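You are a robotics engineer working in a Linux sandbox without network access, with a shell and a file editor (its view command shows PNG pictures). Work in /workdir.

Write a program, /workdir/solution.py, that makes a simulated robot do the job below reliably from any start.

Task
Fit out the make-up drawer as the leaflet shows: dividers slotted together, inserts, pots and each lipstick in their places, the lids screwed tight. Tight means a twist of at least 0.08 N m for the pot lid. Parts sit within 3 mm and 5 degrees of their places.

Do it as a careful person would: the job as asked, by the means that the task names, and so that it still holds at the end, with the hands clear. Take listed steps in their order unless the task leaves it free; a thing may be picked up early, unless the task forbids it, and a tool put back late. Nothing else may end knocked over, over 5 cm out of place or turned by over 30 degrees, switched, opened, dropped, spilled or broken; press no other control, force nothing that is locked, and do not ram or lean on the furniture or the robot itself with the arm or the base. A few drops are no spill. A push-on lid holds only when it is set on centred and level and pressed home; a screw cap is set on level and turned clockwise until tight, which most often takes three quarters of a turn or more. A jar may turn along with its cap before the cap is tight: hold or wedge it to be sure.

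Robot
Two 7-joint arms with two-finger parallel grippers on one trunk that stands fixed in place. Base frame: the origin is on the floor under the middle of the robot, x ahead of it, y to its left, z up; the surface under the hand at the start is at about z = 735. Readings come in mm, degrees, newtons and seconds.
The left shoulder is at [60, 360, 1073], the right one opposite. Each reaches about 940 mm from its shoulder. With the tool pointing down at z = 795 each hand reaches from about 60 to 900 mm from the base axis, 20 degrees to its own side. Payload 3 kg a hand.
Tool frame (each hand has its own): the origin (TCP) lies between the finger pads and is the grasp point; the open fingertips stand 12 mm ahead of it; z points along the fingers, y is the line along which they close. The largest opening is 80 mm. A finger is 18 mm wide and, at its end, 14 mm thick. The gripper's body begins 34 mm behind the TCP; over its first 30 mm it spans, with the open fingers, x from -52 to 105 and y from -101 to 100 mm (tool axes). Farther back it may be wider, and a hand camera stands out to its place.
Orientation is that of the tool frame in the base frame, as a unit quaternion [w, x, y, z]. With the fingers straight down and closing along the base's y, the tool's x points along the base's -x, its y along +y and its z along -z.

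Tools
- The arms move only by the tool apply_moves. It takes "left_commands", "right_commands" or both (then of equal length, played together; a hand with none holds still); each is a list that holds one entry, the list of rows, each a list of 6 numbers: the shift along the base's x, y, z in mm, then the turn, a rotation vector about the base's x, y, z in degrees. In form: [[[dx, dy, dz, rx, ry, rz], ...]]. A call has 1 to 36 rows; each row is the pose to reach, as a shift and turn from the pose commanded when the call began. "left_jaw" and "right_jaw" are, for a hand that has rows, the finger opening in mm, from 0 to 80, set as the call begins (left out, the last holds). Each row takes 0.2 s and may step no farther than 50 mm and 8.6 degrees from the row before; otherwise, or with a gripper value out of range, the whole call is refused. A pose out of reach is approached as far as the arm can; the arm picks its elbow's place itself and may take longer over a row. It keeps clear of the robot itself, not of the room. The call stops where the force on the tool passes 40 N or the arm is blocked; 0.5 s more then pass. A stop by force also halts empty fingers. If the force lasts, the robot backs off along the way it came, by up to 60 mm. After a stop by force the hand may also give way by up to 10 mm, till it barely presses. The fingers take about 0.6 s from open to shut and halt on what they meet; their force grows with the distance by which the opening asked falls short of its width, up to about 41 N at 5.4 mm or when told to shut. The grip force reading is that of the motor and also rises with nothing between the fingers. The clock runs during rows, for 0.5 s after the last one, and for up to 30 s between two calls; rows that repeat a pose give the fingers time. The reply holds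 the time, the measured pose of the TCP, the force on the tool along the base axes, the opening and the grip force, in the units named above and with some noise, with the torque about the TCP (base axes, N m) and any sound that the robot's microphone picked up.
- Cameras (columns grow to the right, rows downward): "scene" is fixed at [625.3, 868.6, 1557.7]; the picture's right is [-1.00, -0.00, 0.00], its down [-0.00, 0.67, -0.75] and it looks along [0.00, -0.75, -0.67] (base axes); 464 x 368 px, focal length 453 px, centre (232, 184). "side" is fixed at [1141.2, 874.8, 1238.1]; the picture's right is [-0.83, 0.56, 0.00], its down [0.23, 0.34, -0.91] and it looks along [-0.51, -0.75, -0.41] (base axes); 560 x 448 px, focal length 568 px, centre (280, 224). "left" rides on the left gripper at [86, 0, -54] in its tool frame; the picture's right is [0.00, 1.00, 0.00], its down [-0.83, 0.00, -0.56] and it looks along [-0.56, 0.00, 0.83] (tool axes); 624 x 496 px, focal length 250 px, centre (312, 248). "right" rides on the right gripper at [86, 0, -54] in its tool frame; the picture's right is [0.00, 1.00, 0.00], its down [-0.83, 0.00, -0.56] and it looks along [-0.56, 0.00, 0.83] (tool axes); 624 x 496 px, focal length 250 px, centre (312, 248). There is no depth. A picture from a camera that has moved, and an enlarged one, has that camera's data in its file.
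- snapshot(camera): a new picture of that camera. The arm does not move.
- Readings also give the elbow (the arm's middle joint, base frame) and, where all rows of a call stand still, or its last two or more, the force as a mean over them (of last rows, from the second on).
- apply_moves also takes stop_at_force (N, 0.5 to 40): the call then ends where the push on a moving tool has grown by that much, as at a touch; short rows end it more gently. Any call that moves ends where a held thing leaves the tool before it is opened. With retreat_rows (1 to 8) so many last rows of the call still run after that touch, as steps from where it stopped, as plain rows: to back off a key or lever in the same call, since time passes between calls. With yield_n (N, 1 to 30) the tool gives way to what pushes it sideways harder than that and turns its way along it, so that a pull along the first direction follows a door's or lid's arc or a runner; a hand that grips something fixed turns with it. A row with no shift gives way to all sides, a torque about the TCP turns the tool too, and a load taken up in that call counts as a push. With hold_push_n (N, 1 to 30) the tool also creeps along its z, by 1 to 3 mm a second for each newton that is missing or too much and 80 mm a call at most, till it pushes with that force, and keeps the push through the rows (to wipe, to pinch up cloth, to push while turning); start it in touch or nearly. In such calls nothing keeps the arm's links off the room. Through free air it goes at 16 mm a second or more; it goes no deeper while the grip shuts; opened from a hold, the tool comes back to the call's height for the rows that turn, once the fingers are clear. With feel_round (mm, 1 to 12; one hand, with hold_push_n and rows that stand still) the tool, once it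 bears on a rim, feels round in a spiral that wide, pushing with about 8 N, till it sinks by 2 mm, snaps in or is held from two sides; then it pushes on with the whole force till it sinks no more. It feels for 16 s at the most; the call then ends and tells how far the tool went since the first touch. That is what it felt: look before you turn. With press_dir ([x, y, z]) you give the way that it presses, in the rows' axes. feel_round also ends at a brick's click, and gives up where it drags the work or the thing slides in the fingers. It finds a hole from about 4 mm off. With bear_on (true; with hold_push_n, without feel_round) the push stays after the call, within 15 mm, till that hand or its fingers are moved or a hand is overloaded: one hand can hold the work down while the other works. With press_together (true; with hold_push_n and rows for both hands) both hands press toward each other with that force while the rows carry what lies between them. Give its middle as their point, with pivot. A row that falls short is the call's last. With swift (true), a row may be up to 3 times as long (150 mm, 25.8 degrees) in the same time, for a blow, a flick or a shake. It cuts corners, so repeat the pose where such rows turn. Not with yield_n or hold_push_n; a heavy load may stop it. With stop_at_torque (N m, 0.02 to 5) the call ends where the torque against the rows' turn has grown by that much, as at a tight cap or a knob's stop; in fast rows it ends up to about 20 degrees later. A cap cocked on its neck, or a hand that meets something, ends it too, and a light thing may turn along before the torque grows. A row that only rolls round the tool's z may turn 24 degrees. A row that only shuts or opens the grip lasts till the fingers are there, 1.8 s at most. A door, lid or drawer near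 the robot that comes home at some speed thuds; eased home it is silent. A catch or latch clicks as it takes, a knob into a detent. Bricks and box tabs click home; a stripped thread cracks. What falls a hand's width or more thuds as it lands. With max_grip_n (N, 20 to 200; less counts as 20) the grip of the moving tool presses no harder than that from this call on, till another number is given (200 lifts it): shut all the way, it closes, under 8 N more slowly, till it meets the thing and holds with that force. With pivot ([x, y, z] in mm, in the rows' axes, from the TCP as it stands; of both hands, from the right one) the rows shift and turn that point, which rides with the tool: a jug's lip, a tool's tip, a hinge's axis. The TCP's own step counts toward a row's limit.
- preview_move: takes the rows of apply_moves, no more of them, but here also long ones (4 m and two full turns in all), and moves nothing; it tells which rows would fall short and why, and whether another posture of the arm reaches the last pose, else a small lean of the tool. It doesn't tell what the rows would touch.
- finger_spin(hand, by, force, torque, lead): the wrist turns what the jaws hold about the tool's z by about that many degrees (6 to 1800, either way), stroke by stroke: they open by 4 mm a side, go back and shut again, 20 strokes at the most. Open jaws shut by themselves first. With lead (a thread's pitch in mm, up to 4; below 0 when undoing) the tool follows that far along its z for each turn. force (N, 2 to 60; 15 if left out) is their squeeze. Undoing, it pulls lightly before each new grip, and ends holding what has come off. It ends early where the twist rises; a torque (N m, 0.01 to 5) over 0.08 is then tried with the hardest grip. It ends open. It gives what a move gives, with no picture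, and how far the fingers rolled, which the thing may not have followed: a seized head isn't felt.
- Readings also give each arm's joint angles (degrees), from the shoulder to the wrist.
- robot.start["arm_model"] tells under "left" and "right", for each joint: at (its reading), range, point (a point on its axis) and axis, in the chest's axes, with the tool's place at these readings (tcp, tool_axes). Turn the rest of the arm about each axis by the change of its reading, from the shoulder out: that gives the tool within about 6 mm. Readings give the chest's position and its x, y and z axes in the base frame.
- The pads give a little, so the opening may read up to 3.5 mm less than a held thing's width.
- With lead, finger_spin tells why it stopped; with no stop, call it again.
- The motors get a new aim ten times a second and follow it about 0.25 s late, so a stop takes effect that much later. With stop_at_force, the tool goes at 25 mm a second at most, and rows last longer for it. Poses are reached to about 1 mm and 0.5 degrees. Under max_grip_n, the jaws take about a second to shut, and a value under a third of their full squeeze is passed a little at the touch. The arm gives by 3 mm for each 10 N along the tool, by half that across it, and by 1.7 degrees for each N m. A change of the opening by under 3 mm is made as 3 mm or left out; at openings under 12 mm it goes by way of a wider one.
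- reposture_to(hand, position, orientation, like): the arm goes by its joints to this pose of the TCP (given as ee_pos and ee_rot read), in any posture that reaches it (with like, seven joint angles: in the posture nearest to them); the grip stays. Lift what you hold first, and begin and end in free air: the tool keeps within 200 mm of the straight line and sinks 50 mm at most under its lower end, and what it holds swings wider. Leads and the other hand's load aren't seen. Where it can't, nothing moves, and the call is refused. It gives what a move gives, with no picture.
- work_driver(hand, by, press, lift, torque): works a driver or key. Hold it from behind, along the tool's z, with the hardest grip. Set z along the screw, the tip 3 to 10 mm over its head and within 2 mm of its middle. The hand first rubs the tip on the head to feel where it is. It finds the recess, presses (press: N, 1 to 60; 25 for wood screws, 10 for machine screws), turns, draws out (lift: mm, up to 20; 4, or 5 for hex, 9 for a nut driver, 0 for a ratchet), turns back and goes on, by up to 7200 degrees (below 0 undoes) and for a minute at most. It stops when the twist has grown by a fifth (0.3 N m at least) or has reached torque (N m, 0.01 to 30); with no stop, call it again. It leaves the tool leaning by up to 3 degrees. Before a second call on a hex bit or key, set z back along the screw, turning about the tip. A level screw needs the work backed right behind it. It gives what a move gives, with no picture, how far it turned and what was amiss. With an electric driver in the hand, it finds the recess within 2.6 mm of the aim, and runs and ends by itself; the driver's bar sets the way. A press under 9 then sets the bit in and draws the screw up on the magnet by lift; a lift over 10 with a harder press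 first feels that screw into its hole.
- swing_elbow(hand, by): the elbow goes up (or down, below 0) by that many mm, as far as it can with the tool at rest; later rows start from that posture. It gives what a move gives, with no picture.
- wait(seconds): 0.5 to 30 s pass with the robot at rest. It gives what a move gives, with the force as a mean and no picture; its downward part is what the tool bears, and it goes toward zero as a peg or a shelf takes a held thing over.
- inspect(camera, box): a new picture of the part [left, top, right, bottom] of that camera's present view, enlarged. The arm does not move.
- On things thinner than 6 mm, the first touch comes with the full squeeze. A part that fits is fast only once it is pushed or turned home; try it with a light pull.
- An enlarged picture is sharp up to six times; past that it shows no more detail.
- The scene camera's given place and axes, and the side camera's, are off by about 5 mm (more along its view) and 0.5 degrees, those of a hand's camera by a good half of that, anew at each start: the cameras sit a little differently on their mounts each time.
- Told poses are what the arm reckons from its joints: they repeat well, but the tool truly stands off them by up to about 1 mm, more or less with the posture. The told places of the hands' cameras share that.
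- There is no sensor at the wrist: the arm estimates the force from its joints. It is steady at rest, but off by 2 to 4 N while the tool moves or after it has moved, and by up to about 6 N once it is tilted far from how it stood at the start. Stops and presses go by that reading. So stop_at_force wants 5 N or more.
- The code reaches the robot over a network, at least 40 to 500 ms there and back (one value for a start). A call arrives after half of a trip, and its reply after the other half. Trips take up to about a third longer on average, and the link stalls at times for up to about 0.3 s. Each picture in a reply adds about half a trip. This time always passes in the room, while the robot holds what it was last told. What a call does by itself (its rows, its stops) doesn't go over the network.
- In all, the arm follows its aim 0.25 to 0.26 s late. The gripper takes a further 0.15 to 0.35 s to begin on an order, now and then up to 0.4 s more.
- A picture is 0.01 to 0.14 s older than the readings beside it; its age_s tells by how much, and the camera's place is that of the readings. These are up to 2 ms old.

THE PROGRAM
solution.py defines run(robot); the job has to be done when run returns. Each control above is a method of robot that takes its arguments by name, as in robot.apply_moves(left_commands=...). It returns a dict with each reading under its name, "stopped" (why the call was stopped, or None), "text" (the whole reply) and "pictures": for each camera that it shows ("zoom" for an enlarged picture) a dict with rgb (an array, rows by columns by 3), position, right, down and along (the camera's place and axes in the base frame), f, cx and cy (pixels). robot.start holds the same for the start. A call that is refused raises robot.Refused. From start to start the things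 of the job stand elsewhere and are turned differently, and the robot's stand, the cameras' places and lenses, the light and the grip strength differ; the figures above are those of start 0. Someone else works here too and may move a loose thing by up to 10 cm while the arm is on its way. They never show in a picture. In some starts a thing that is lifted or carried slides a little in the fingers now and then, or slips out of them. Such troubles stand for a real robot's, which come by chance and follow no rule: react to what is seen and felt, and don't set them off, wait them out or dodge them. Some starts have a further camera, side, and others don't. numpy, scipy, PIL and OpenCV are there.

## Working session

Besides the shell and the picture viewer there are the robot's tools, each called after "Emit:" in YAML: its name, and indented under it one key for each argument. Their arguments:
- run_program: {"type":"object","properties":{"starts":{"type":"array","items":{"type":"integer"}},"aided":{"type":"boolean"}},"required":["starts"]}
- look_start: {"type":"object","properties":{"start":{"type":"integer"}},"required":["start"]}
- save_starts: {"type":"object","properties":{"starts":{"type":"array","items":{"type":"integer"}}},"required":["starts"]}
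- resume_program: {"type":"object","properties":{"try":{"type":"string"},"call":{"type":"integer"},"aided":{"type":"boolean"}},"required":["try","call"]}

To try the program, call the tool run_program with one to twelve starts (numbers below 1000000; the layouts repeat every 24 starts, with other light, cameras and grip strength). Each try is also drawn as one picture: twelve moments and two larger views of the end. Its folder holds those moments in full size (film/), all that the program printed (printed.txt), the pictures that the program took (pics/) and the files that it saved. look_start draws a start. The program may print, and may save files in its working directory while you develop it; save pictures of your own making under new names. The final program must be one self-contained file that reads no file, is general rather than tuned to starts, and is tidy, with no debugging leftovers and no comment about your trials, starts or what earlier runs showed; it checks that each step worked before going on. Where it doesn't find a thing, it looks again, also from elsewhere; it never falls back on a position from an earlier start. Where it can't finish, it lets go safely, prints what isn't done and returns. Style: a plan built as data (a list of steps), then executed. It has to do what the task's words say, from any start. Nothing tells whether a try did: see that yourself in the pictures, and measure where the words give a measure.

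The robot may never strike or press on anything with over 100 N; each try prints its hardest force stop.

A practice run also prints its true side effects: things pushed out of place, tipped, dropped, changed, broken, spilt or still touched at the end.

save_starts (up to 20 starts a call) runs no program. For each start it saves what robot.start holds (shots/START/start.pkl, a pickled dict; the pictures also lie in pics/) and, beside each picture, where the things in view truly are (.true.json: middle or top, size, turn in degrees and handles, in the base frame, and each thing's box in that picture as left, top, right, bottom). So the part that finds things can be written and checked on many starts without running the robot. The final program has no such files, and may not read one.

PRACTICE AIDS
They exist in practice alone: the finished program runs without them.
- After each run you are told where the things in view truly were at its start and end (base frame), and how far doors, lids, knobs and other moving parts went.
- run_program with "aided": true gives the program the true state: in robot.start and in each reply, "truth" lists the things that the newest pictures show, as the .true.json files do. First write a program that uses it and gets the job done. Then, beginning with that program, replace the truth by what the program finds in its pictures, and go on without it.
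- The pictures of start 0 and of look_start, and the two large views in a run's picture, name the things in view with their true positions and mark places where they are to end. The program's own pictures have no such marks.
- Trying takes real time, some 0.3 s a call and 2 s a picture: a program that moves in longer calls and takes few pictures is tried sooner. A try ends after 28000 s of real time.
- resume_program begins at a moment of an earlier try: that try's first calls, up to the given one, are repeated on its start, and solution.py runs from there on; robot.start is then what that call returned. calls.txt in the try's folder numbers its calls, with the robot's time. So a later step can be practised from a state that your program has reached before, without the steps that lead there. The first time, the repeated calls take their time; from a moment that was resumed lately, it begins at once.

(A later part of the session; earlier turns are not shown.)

View /workdir/tmp/b.png

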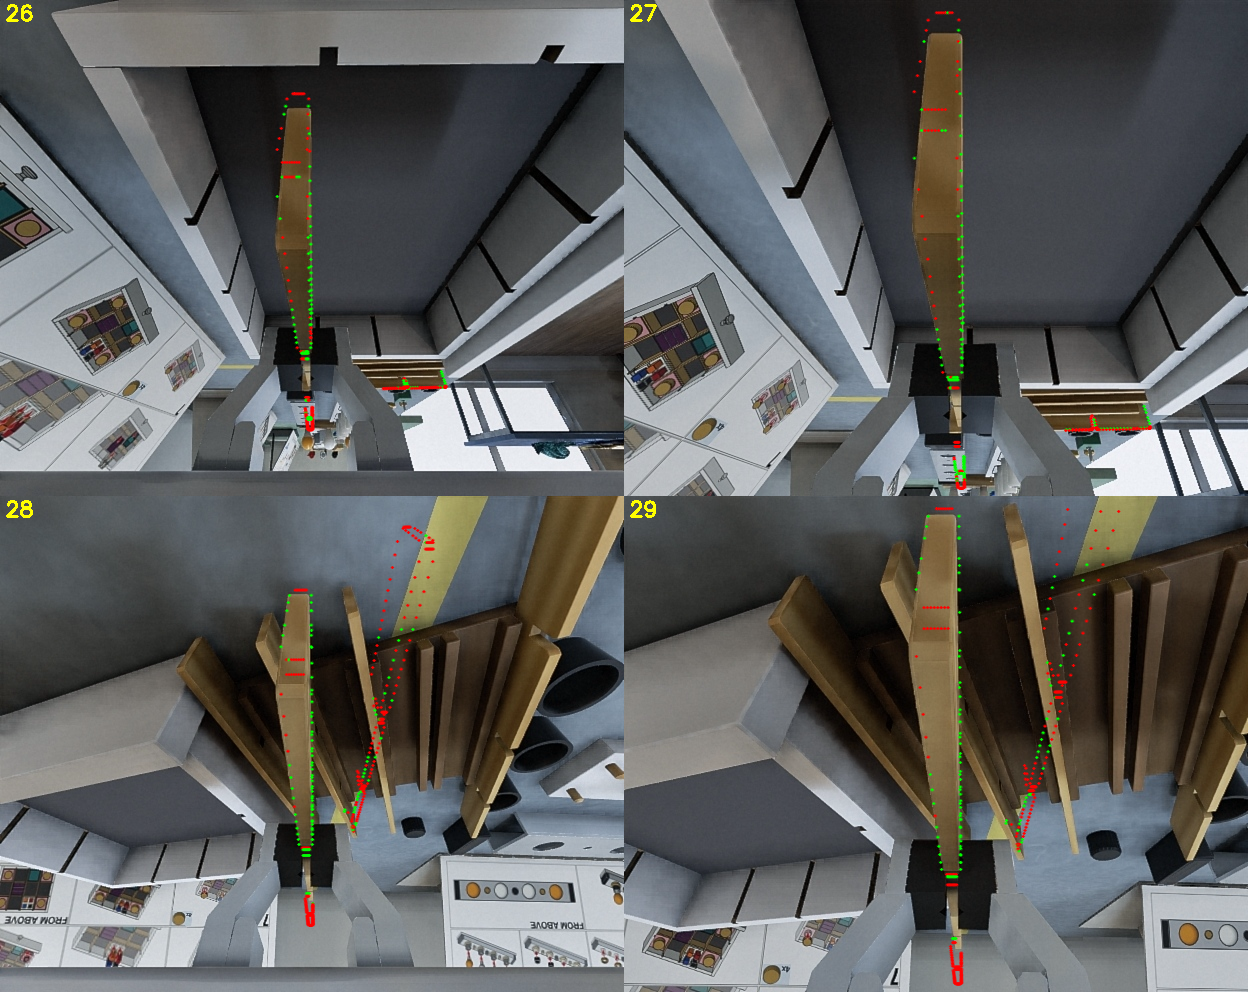

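View /workdir/tmp/a.png

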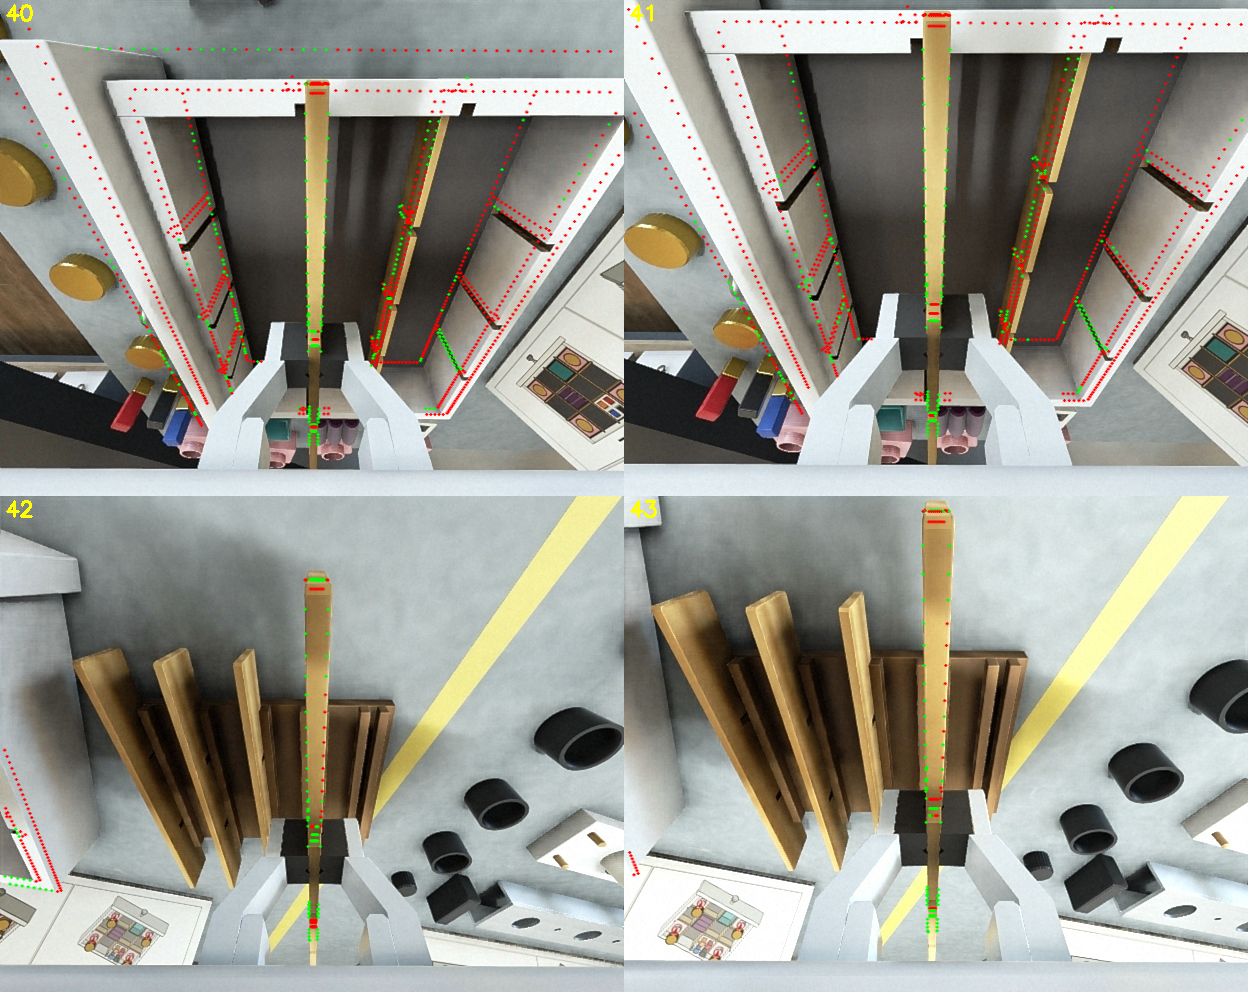

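```bash
cd /workdir; ls; wc -l src/*; cat src/0_head.py src/a_geom.py src/b_shapes.py
```

```text
dev.py
dims.py
exp.py
explib.py
fitlib.py
m1.py
m2.py
mk.py
mkpic.py
mkres.py
mont.py
ortho.py
pics
rep.sh
runs
shots
show.py
solution.py
src
start0
sub.py
t1.py
t10.py
t11.py
t12.py
t13.py
t14.py
t15.py
t16.py
t2.py
t20.py
t21.py
t22.py
t23.py
t24.py
t24b.py
t25.py
t26.py
t27.py
t28.py
t29.py
t3.py
t30.py
t31.py
t32.py
t33.py
t34.py
t35.py
t36.py
t37.py
t38.py
t39.py
t4.py
t40.py
t41.py
t42.py
t43.py
t44.py
t45.py
t5.py
t6.py
t7.py
t8.py
t9.py
tmp
truth.py
x_a.py
x_b.py
x_c.py
x_d.py
x_dev.py
x_div.py
x_drop.py
x_e.py
x_f.py
x_g.py
x_h.py
x_i.py
x_q.py
x_run.py
x_slip.py
x_survey.py
x_t.py
    38 src/0_head.py
   220 src/a_geom.py
   183 src/b_shapes.py
   206 src/c_vision.py
   102 src/d_detect.py
   147 src/d_locate.py
   171 src/e_arm.py
   335 src/f_scene.py
   359 src/g_handle.py
   110 src/g_pass.py
   318 src/h_job.py
    54 src/i_plan.py
  2243 total
"""Fit out the make-up drawer: dividers, inserts, lipsticks, pots and lids, in the leaflet's order.

Lengths are in mm, angles in degrees, forces in newtons. Poses are 4 x 4 matrices in the base frame.
The drawer's frame lies under the middle of its floor, x to the right and y to the back as seen from the knob.
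"""
import copy
import heapq
import itertools
from collections import namedtuple
from contextlib import suppress
from functools import cached_property, lru_cache

import cv2
import numpy as np
from numpy.linalg import inv, norm
from scipy import ndimage
from scipy.optimize import least_squares
from scipy.spatial.transform import Rotation

TABLE = 735.0
HIGH = TABLE + 315
FLOOR, RIM, PANEL = 6.0, 52.3, 68.5
DIVIDER_HEIGHT, POT_HEIGHT = 28.0, 36.0
GRID = FLOOR + DIVIDER_HEIGHT
LID_HEIGHT, LID_RESTING, LID_SEATED, THREAD = 15.0, 30.7, 26.1, 1.9
RACK_FLOOR, RACK_RIBS, RACK_SLOTS = 10.0, 18.5, (-70, -35, 0, 35, 70)
FINGERTIP = 12.3
MOUNT_SIGMA = np.array([3, 3, 6, 0.35, 0.35, 0.35])

# Hue with its leeway, then the ranges of saturation and value, all after white balance.
COLOURS = {
    'pink': ((353, 24), (0.12, 0.6), (0.3, 2)), 'teal': ((183, 16), (0.25, 2), (0.05, 2)),
    'purple': ((305, 30), (0.22, 2), (0, 0.55)), 'pale': ((50, 90), (-1, 0.18), (0.68, 2)),
    'red': ((356, 10), (0.55, 2), (0.15, 2)), 'orange': ((20, 9), (0.55, 2), (0.3, 2)),
    'blue': ((223, 14), (0.45, 2), (0.1, 2)), 'black': ((0, 400), (-1, 0.55), (-1, 0.24)),
    'gold': ((45, 13), (0.33, 2), (0.2, 2)), 'wood': ((32, 14), (0.4, 2), (0.05, 2)),
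    'lit wood': ((37, 11), (0.18, 0.7), (0.58, 2)),
}
# ---------------------------------------------------------------- geometry

def frame(x=0.0, y=0.0, z=0.0, yaw=0.0):
    """An upright pose as a 4 x 4 matrix."""
    c, s = np.cos(np.radians(yaw)), np.sin(np.radians(yaw))
    return np.array([[c, -s, 0, x], [s, c, 0, y], [0, 0, 1, z], [0, 0, 0, 1.0]])


def twist(v):
    """The pose for a shift v[:3] and a rotation vector v[3:]."""
    pose = np.eye(4)
    pose[:3, :3] = Rotation.from_rotvec(v[3:], degrees=True).as_matrix()
    pose[:3, 3] = v[:3]
    return pose


def untwist(pose):
    return np.r_[pose[:3, 3], Rotation.from_matrix(pose[:3, :3]).as_rotvec(degrees=True)]


def apply(pose, points):
    return np.asarray(points, float) @ pose[:3, :3].T + pose[:3, 3]


def raised(pose, dz):
    return frame(z=dz) @ pose


def at_height(pose, z):
    return raised(pose, z - pose[2, 3])


def wrap(angle, period=360.0):
    return (angle + period / 2) % period - period / 2


def bearing(v):
    return np.degrees(np.arctan2(v[1], v[0]))


def yaw_of(pose):
    return bearing(pose[:, 0])


def tilt_of(pose):
    return np.degrees(np.arccos(np.clip(pose[2, 2], -1, 1)))


def levelled(pose, z):
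    return frame(pose[0, 3], pose[1, 3], z, yaw_of(pose))


def apart(a, b):
    """Distance over the ground between two poses."""
    return norm(a[:2, 3] - b[:2, 3])


def nearest_twin(pose, like, period):
    """Of the turns of a pose that look alike, the one nearest to another pose."""
    turn = yaw_of(inv(pose) @ like)
    return pose @ frame(yaw=turn - wrap(turn, period) if period else turn)


def tool_pose(x, y, z, heading, pitch=0.0):
    """Fingers down, the camera looking along the heading; pitch swings the fingertips that way."""
    return frame(x, y, z, heading) @ twist([0, 0, 0, 0, 180 - pitch, 0])


def heading_of(tool):
    return bearing(tool[:, 1]) - 90


def pitch_of(tool):
    return np.degrees(np.arctan2(-tool[2, 0], -tool[2, 2]))


# The turns that bring each side of a box to the top.
FACES = [twist([0, 0, 0, *turn]) for turn in ((0, 0, 0), (180, 0, 0), (90, 0, 0), (-90, 0, 0), (0, 90, 0), (0, -90, 0))]


def rectangle(x0, x1, y0, y1):
    return np.array([[x0, y0], [x1, y0], [x1, y1], [x0, y1]], float)


def square(half, x=0.0, y=0.0):
    return rectangle(x - half, x + half, y - half, y + half)


def disc(radius, sides=16):
    a = np.arange(sides) * 2 * np.pi / sides
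    return radius * np.c_[np.cos(a), np.sin(a)]


def outline_normals(polygon):
    d = np.roll(polygon, -1, 0) - polygon
    return np.c_[d[:, 1], -d[:, 0]] / (norm(d, axis=1, keepdims=True) + 1e-9)


def gap(a, b):
    """Clearance between two convex polygons, below zero where they overlap."""
    axes = np.vstack([outline_normals(a), outline_normals(b)])
    pa, pb = a @ axes.T, b @ axes.T
    return np.maximum(pa.min(0) - pb.max(0), pb.min(0) - pa.max(0)).max()


def hull(points):
    return cv2.convexHull(np.asarray(points, np.float32)[:, :2].copy())[:, 0].astype(float)


class Solid:
    """A convex prism: a counter-clockwise outline between two heights."""

    def __init__(self, outline, z0, z1):
        n = outline_normals(outline)
        self.planes = np.vstack([np.c_[n, np.zeros(len(n)), (n * outline).sum(1)], [0, 0, 1, z1], [0, 0, -1, -z0]])
        self.corners = np.vstack([np.c_[outline, np.full(len(outline), z)] for z in (z0, z1)])

    def moved(self, pose):
        other = copy.copy(self)
        normals = self.planes[:, :3] @ pose[:3, :3].T
        other.planes, other.corners = np.c_[normals, self.planes[:, 3] + normals @ pose[:3, 3]], apply(pose, self.corners)
        return other

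    def depth(self, points):
        """How far inside each point lies, below zero outside."""
        return (self.planes[:, 3] - points @ self.planes[:, :3].T).min(-1)

    def front(self, points, eye, grow=0.0):
        """The share of the way from each point to the eye at which it last leaves the solid, zero if it misses it."""
        room = self.planes[:, 3] + grow - points @ self.planes[:, :3].T
        rate = (eye - points) @ self.planes[:, :3].T
        t = room / np.where(abs(rate) < 1e-9, 1e-9, rate)
        enter = np.where(rate <= -1e-9, t, 0).max(1)
        leave = np.where(rate > -1e-9, t, 1).min(1)
        return leave * (enter < leave)


def ring(outline, z):
    corners = np.c_[outline, np.full(len(outline), z)]
    return list(zip(corners, np.roll(corners, -1, 0)))


def posts(outline, z0, z1):
    return [((x, y, z0), (x, y, z1)) for x, y in outline]


def rounded(outline, z0, z1, radius):
    """The solid and the edges of a prism whose edges are rounded off. Each edge comes with its bulge."""
    normals = np.c_[outline_normals(outline), np.zeros(len(outline))]
    mitres = (normals + np.roll(normals, 1, 0)) / (1 + (normals * np.roll(normals, 1, 0)).sum(1, keepdims=True))
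    core, edges = outline - radius * mitres[:, :2], []
    for z, out, up in ((z0 + radius, 0.71, -0.71), (z1 - radius, 0.42, 0.91)):
        for (a, b), bulge in zip(ring(core, z), (normals * out + [0, 0, up]) * radius):
            edges.append((a + bulge, b + bulge, bulge))
    if len(outline) == 4:
        edges += [(a + bulge, b + bulge, bulge)
                  for (a, b), bulge in zip(posts(core, z0 + radius, z1 - radius), mitres * radius * 0.707)]
    return Solid(outline - 0.3 * radius * mitres[:, :2], z0, z1 - 0.3 * radius), edges


class Shape:
    """A body: its solids, and points along the edges that a camera can see on it. plain leaves out the finest edges."""

    def __init__(self, solids, edges=(), step=2.0):
        self.solids = solids
        self.corners = np.vstack([s.corners for s in solids])
        self.size, self.middle = np.ptp(self.corners, axis=0), (self.corners.min(0) + self.corners.max(0)) / 2
        samples = []
        for edge in edges:
            a, b, bulge = np.array((*edge, (0, 0, 0))[:3], float)
            length = norm(b - a)
            count, trim = max(1, int(length / step)), min(1.0 / length, 0.2)
            shares = trim + (1 - 2 * trim) * (np.arange(count) + 0.5) / count
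            samples += [(a + share * (b - a), (b - a) / length, bulge) for share in shares]
        self.points, self.tangents, self.bulges = np.reshape(samples, (-1, 3, 3)).transpose(1, 0, 2)
        self.plain = self

    @cached_property
    def skin(self):
        """Points spread over the body's surface, and the area that each stands for as seen along each axis."""
        counts = np.maximum(2, np.rint(self.size / ((self.size.prod() / self.size).sum() / 130) ** 0.5)).astype(int)
        points, areas = [], []
        for axis in np.eye(3):
            ticks = [((np.arange(count) + 0.5) / count - 0.5) * size for size, count in zip(self.size, counts)]
            for foot in itertools.product(*[[0] if along else tick for tick, along in zip(ticks, axis)]):
                line = self.middle + foot + np.linspace(-0.5, 0.5, 60)[:, None] * axis * self.size
                inside = line[self.depth(np.eye(4), line) > -0.01]
                points += [*inside[:1], *inside[-1:]]
                areas += [axis * (self.size / counts).prod() / (self.size / counts)] * (len(points) - len(areas))
        return np.array(points), np.array(areas)

    def plus(self, other, pose):
        """This shape with another one set into it."""
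        both = Shape(self.solids + [s.moved(pose) for s in other.solids])
        both.points = np.vstack([self.points, apply(pose, other.points)])
        both.tangents = np.vstack([self.tangents, other.tangents @ pose[:3, :3].T])
        both.bulges = np.vstack([self.bulges, other.bulges @ pose[:3, :3].T])
        return both

    def seen_from(self, pose, eye):
        """Where the edge points appear: a rounded edge that forms the outline is seen where the view grazes it."""
        side = np.cross(self.tangents, self.points - apply(inv(pose), eye))
        side /= norm(side, axis=1, keepdims=True)
        lean, radius = (side * self.bulges).sum(1, keepdims=True), norm(self.bulges, axis=1, keepdims=True)
        grazed = (abs(lean) > 0.707 * radius) | (radius > 3)
        return apply(pose, self.points + grazed * (np.sign(lean) * radius * side - self.bulges))

    def hides(self, pose, points, eye, grow):
        back = inv(pose)
        points, eye = apply(back, points), apply(back, eye)
        return np.any([s.front(points, eye, grow) > 0 for s in self.solids], axis=0)

    def depth(self, pose, points):
        points = apply(inv(pose), points)
        return np.max([s.depth(points) for s in self.solids], axis=0)

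    def footprint(self, pose):
        return hull(apply(pose, self.corners))


# ---------------------------------------------------------------- the things (origins under their middles)

def drawer_shape():
    inner, outer, panel = rectangle(-126, 126, -94, 94), rectangle(-138, 138, -106, 106), rectangle(-148, 148, -120, -106)
    edges = ring(inner, FLOOR) + ring(inner, RIM) + ring(outer, RIM)[1:] + ring(panel, PANEL)
    grooves = [frame(x, 94 * s, 0, 90 * s) for x in (-64, 0, 64) for s in (-1, 1)]
    grooves += [frame(126 * s, y, 0, 90 - 90 * s) for y in (-32, 32) for s in (-1, 1)]
    for groove in grooves:
        sides = posts([(0, -2.35), (0, 2.35)], FLOOR, RIM) + ring(rectangle(0, 4.2, -2.35, 2.35), RIM)[:3]
        edges += [apply(groove, side) for side in sides]
    walls = [rectangle(-138, -126, -106, 106), rectangle(126, 138, -106, 106),
             rectangle(-126, 126, 94, 106), rectangle(-126, 126, -106, -94)]
    solids = [Solid(w, 0, RIM - 0.01) for w in walls] + [Solid(panel, 0, PANEL), Solid(inner, 0, FLOOR),
                                                         Solid(rectangle(-12, 12, -148, -120), 22, 46)]
    return Shape(solids, edges, 4.0)


def divider_shape(half, notches, pose):
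    """A plate with notches half way down from its upper edge, turned to a pose."""
    ends = [-half] + [x + s * 2.25 for x in notches for s in (-1, 1)] + [half]
    lines = [((1.2 - half, 0), (half - 1.2, 0))] + [((x, 1.2), (x, 14)) for x in (-half, half)]
    lines += [((x - 2.25, 13.5), (x + 2.25, 13.5)) for x in notches]
    corners, solids = [(-half, 1.2), (half, 1.2), (1.2 - half, 0), (half - 1.2, 0)], [Solid(rectangle(-half, half, -2, 2), 0, 13.5)]
    for x0, x1 in zip(ends[::2], ends[1::2]):
        lines += [((x0 + 1.2, 28), (x1 - 1.2, 28)), ((x0, 14), (x0, 26)), ((x1, 14), (x1, 26))]
        corners += [(x0 + 1.2, 28), (x1 - 1.2, 28), (x0, 26.6), (x1, 26.6)]
        solids.append(Solid(rectangle(x0, x1, -2, 2), 13, DIVIDER_HEIGHT))
    edges = [((x0, y, z0), (x1, y, z1)) for (x0, z0), (x1, z1) in lines for y in (-2, 2)]
    tips = [((x, y, z), (x, y + 0.3, z)) for x, z in corners for y in np.arange(-1.2, 1.1, 0.3)]
    shape, plain = (Shape([s.moved(pose) for s in solids], apply(pose, lines), 4.0) for lines in (edges + tips, edges))
    shape.plain = plain
    return shape


def rack_shape():
    base = rectangle(-65, 65, -84.5, 84.5)
    ribs = [rectangle(-65, 65, y - 8.4, y + 8.4) for y in RACK_SLOTS]
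    edges = ring(base, 0) + ring(base, RACK_FLOOR) + [e for rib in ribs for e in ring(rib, RACK_RIBS)]
    return Shape([Solid(base, 0, RACK_FLOOR)] + [Solid(rib, 0, RACK_RIBS) for rib in ribs], edges, 4.0)


def stand_shape():
    low, high = rectangle(-28.3, 28.3, -28.3, 0), rectangle(-28.3, 28.3, 0, 28.3)
    edges = ring(square(28.3), 0.3) + ring(high, 39.7) + [e for k, e in enumerate(ring(low, 32.8)) if k != 2]
    edges += posts(low[:2], 0, 33) + posts(high[2:], 0, 40)
    for x, y in itertools.product((-13.5, 13.5), repeat=2):
        edges += ring(square(9.15, x, y), 40 if y > 0 else 33)
    return Shape([Solid(low, 0, 32.8), Solid(high, 0, 39.7)], edges)


def caddy_shape():
    edges = ring(square(28.3), 0.3) + ring(square(28.3), 37.4) + ring(square(25.5), 37.4) + posts(square(27.8), 0, 38)
    return Shape([Solid(square(27.8), 0, 37.4)], edges)


def pad_shape():
    body, edges = rounded(square(28.5), 0, 32.2, 1.5)
    solids, angles = [body], np.linspace(0.3, np.pi - 0.3, 7)
    for y, side in itertools.product((-18.4, 0, 18.4), (-1, 1)):
        for x, radius in ((27.5, 7.2), (25.5, 9.2)):
            arc = [(side * x, y + radius * np.cos(a), 32 + radius * np.sin(a)) for a in angles]
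            edges += zip(arc, arc[1:])
        edges.append(((-25.5, y + 9.2 * side, 32), (25.5, y + 9.2 * side, 32), (0, 9.2 * side, 0)))
    solids += [Solid(disc(9.2, 12), -25.5, 25.5).moved(twist([0, y, 32, 0, 90, 0])) for y in (-18.4, 0, 18.4)]
    return Shape(solids, edges)


def pot_shape():
    edges = ring(square(27.1), 0.3) + ring(square(26.9), 25.3) + posts(square(26.9), 0, 25)
    edges += ring(disc(13.4, 36), POT_HEIGHT) + ring(disc(16.1, 36), 26)
    return Shape([Solid(square(26.9), 0, 25.3), Solid(disc(16), 0, POT_HEIGHT)], edges)


def lipstick_shape():
    (base, base_edges), (cap, cap_edges) = rounded(square(8.5), 0, 18, 1.3), rounded(square(8.45), 18, 50, 1.3)
    return Shape([base, cap], base_edges[:4] + base_edges[8:] + cap_edges, 1.5)


def lid_shape():
    edges = ring(disc(19.85, 48), 0.2) + ring(disc(17.5, 48), 0.2) + ring(disc(19.1, 48), 14.6)
    return Shape([Solid(disc(19.8), 0, 13.6), Solid(disc(19), 0, 14.6)], edges)


def leaflet_shape():
    """A board that leans back by 30 degrees, its origin under the middle of its lower edge."""
    face = np.array([(-211, 0, 2), (211, 0, 2), (211, 152, 265), (-211, 152, 265)], float)
    board = Solid(rectangle(-211, 211, 0, 155), 0, 265)
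    board.planes = np.vstack([board.planes, [0, -0.866, 0.5, 1]])
    return Shape([board], list(zip(face, np.roll(face, -1, 0))), 8.0)


@lru_cache
def hand_shape(opening, whole=False):
    """The gripper in its tool frame, as it blocks its camera's view, or whole, with the camera and the wrist."""
    solids = [Solid(rectangle(-22, 22, -101, 101), -110, -34)]
    for s in (-1, 1):
        for y0, y1, z0, z1 in ((0, 14.5, -10, 12), (5, 21, -20, -10), (11, 27, -34, -20)):
            solids.append(Solid(rectangle(-10, 10, *sorted((s * (opening / 2 + y0), s * (opening / 2 + y1)))), z0, z1))
    if whole:
        solids += [Solid(rectangle(-54, 108, -27, 27), -130, -44), Solid(disc(85, 12), -290, -130)]
    return Shape(solids)


@lru_cache
def hand_points(opening):
    """Points on the skin of the gripper, its camera and the wrist, in the tool frame."""
    half = opening / 2
    finger = [(x, s * (half + y), z) for s in (-1, 1) for x in (-9, -3, 3, 9)
              for y, z in ((0, 12), (7, 12), (14, 12), (14.5, 4), (14.5, -8), (21, -18), (27, -26))]
    body = itertools.product((-19, -6, 6, 19), np.linspace(-101, 101, 21), (-34, -100))
    profile = ((94, -48), (76, -59), (106, -64), (-28, -44.5), (-40, -44.5), (-52, -44.5))
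    camera = [(x, y, z) for y in (-22, -11, 0, 11, 22) for x, z in profile]
    wrist = [(x, y, z) for x, y in disc(85, 12) for z in (-130, -180, -230)]
    return np.array(finger + list(body) + camera + wrist, float)


def lattice(x, y):
    return np.array(list(itertools.product(x, y)), float)


def blob(colour, inside, outside, heights):
    """Marks of a body that has one colour within a radius and not beyond another."""
    core = np.vstack([disc(inside * k / 3, 4 * k) for k in (1, 2, 3)])
    return [(colour, z, core, 1 / len(heights)) for z in heights] + [(colour, heights[0], disc(outside), -1)]


def leaflet_marks():
    """Pale paper around three rows of three drawings."""
    marks = [('pale', z, lattice(range(-195, 200, 15), [0.577 * z]), 0.25) for z in (12, 86)]
    for z in (47, 123, 199):
        paper, drawings = lattice((-200, -190, -76, -60, 60, 76, 190, 200), [0.577 * z]), lattice((-136, 0, 136), (-8, 8))
        marks += [('pale', z, paper, 0.2), ('pale', z, drawings + [0, 0.577 * z], -0.36)]
    return marks


def rack_marks():
    comb = [(x, y) for y in RACK_SLOTS for x in range(-120, 121, 12) if abs(x) < 90 or y > 0]
    around = [(x, y) for x in (-112, 112) for y in RACK_SLOTS[:3]] + list(lattice(range(-60, 61, 30), (-105, 105)))
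    return [('wood', z, np.array(comb, float), 1 / 2) for z in (34, 22)] + [('wood', 34, np.array(around, float), -0.7)]


def stand_marks():
    bars = [(a, b) for a in (-25.5, 0, 25.5) for b in range(-24, 25, 6)]
    return [('pale', 36, np.array(bars + [(b, a) for a, b in bars]), 1.3), ('pale', 36, square(13.5), -0.4),
            ('pale', 36, disc(46), -1)]


def lipstick_marks(colour):
    return blob(colour, 5, 16, (46, 35, 24)) + [('gold', 6, disc(7, 8), 0.4)]


# period: the turn after which a thing looks the same, 0 if it is round.
# marks: (colour, height, points, weight) that tell it from its surroundings when it stands on the table.
# hold: the width and height of the part to grip from above, how deep to grip it, at which headings, how far off its middle.
# box: the size of the block at its foot that can be gripped from any other side.
# coats: the colours that it shows however it lies, on what share of its skin, between which heights.
Kind = namedtuple('Kind', 'name shape period marks hold box coats', defaults=(None,) * 4)
Hold = namedtuple('Hold', 'width top depths headings offsets', defaults=((0,),))
Coat = namedtuple('Coat', 'colour share low high', defaults=(0.8, 0, 99))
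ENDS, SQUARE, DIAGONAL, ANY = (0, 180), range(0, 360, 90), range(45, 360, 90), range(0, 360, 45)
BEECH = (Coat('lit wood', 0.55), Coat('wood', 0.45))
DRAWER = Kind('drawer', drawer_shape(), 360)
LEAFLET = Kind('leaflet', leaflet_shape(), 360, leaflet_marks())
RACK = Kind('rack', rack_shape(), 360, rack_marks())
LONG = Kind('long divider', divider_shape(129.5, (-64, 0, 64), np.eye(4)), 180, None,
            Hold(4, 28, (17, 10), ENDS, (45,)), (259, 4, 28), BEECH)
SHORT = Kind('short divider', divider_shape(97.5, (-32, 32), twist([0, 0, DIVIDER_HEIGHT, 180, 0, 0])), 180, None,
             Hold(4, 28, (17, 10), ENDS, (12,)), (195, 4, 28), BEECH)
CADDY = Kind('pin caddy', caddy_shape(), 90, blob('teal', 26, 44, (36, 22)),
             Hold(57, 38, (18, 8), SQUARE), (57, 57, 38), (Coat('teal'),))
PAD = Kind('ring pad', pad_shape(), 180, blob('purple', 25, 44, (32, 20)),
           Hold(57, 36, (20, 7), SQUARE), (57, 57, 32), (Coat('purple'),))
STAND = Kind('lipstick stand', stand_shape(), 360, stand_marks(),
             Hold(57, 36, (18, 7), SQUARE), (57, 57, 33), (Coat('pale', 0.45),))
POT = Kind('pot', pot_shape(), 90, blob('pink', 24, 43, (25, 14)),
           Hold(32, 36, (8.5,), DIAGONAL), (55, 55, 26), (Coat('pink'),))
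LID = Kind('lid', lid_shape(), 0, blob('gold', 17, 27, (14,)),
           Hold(40, 15, (12.5, 9), ANY, (5, -5)), (40, 40, 15), (Coat('gold', 0.7),))
RED, ORANGE, BLACK, BLUE = (Kind(f'{colour} lipstick', lipstick_shape(), 90, lipstick_marks(colour), Hold(16, 50, (19, 13), SQUARE),
                                 (17, 17, 50), (Coat(colour, 0.7, 18), Coat('gold', 0.35, 0, 18)))
                            for colour in ('red', 'orange', 'black', 'blue'))
DIVIDERS = (LONG, SHORT)
STOCK = ((POT, 4), (CADDY, 1), (PAD, 1), (STAND, 1), (RED, 1), (ORANGE, 1), (BLUE, 1), (BLACK, 1), (LID, 4))
```

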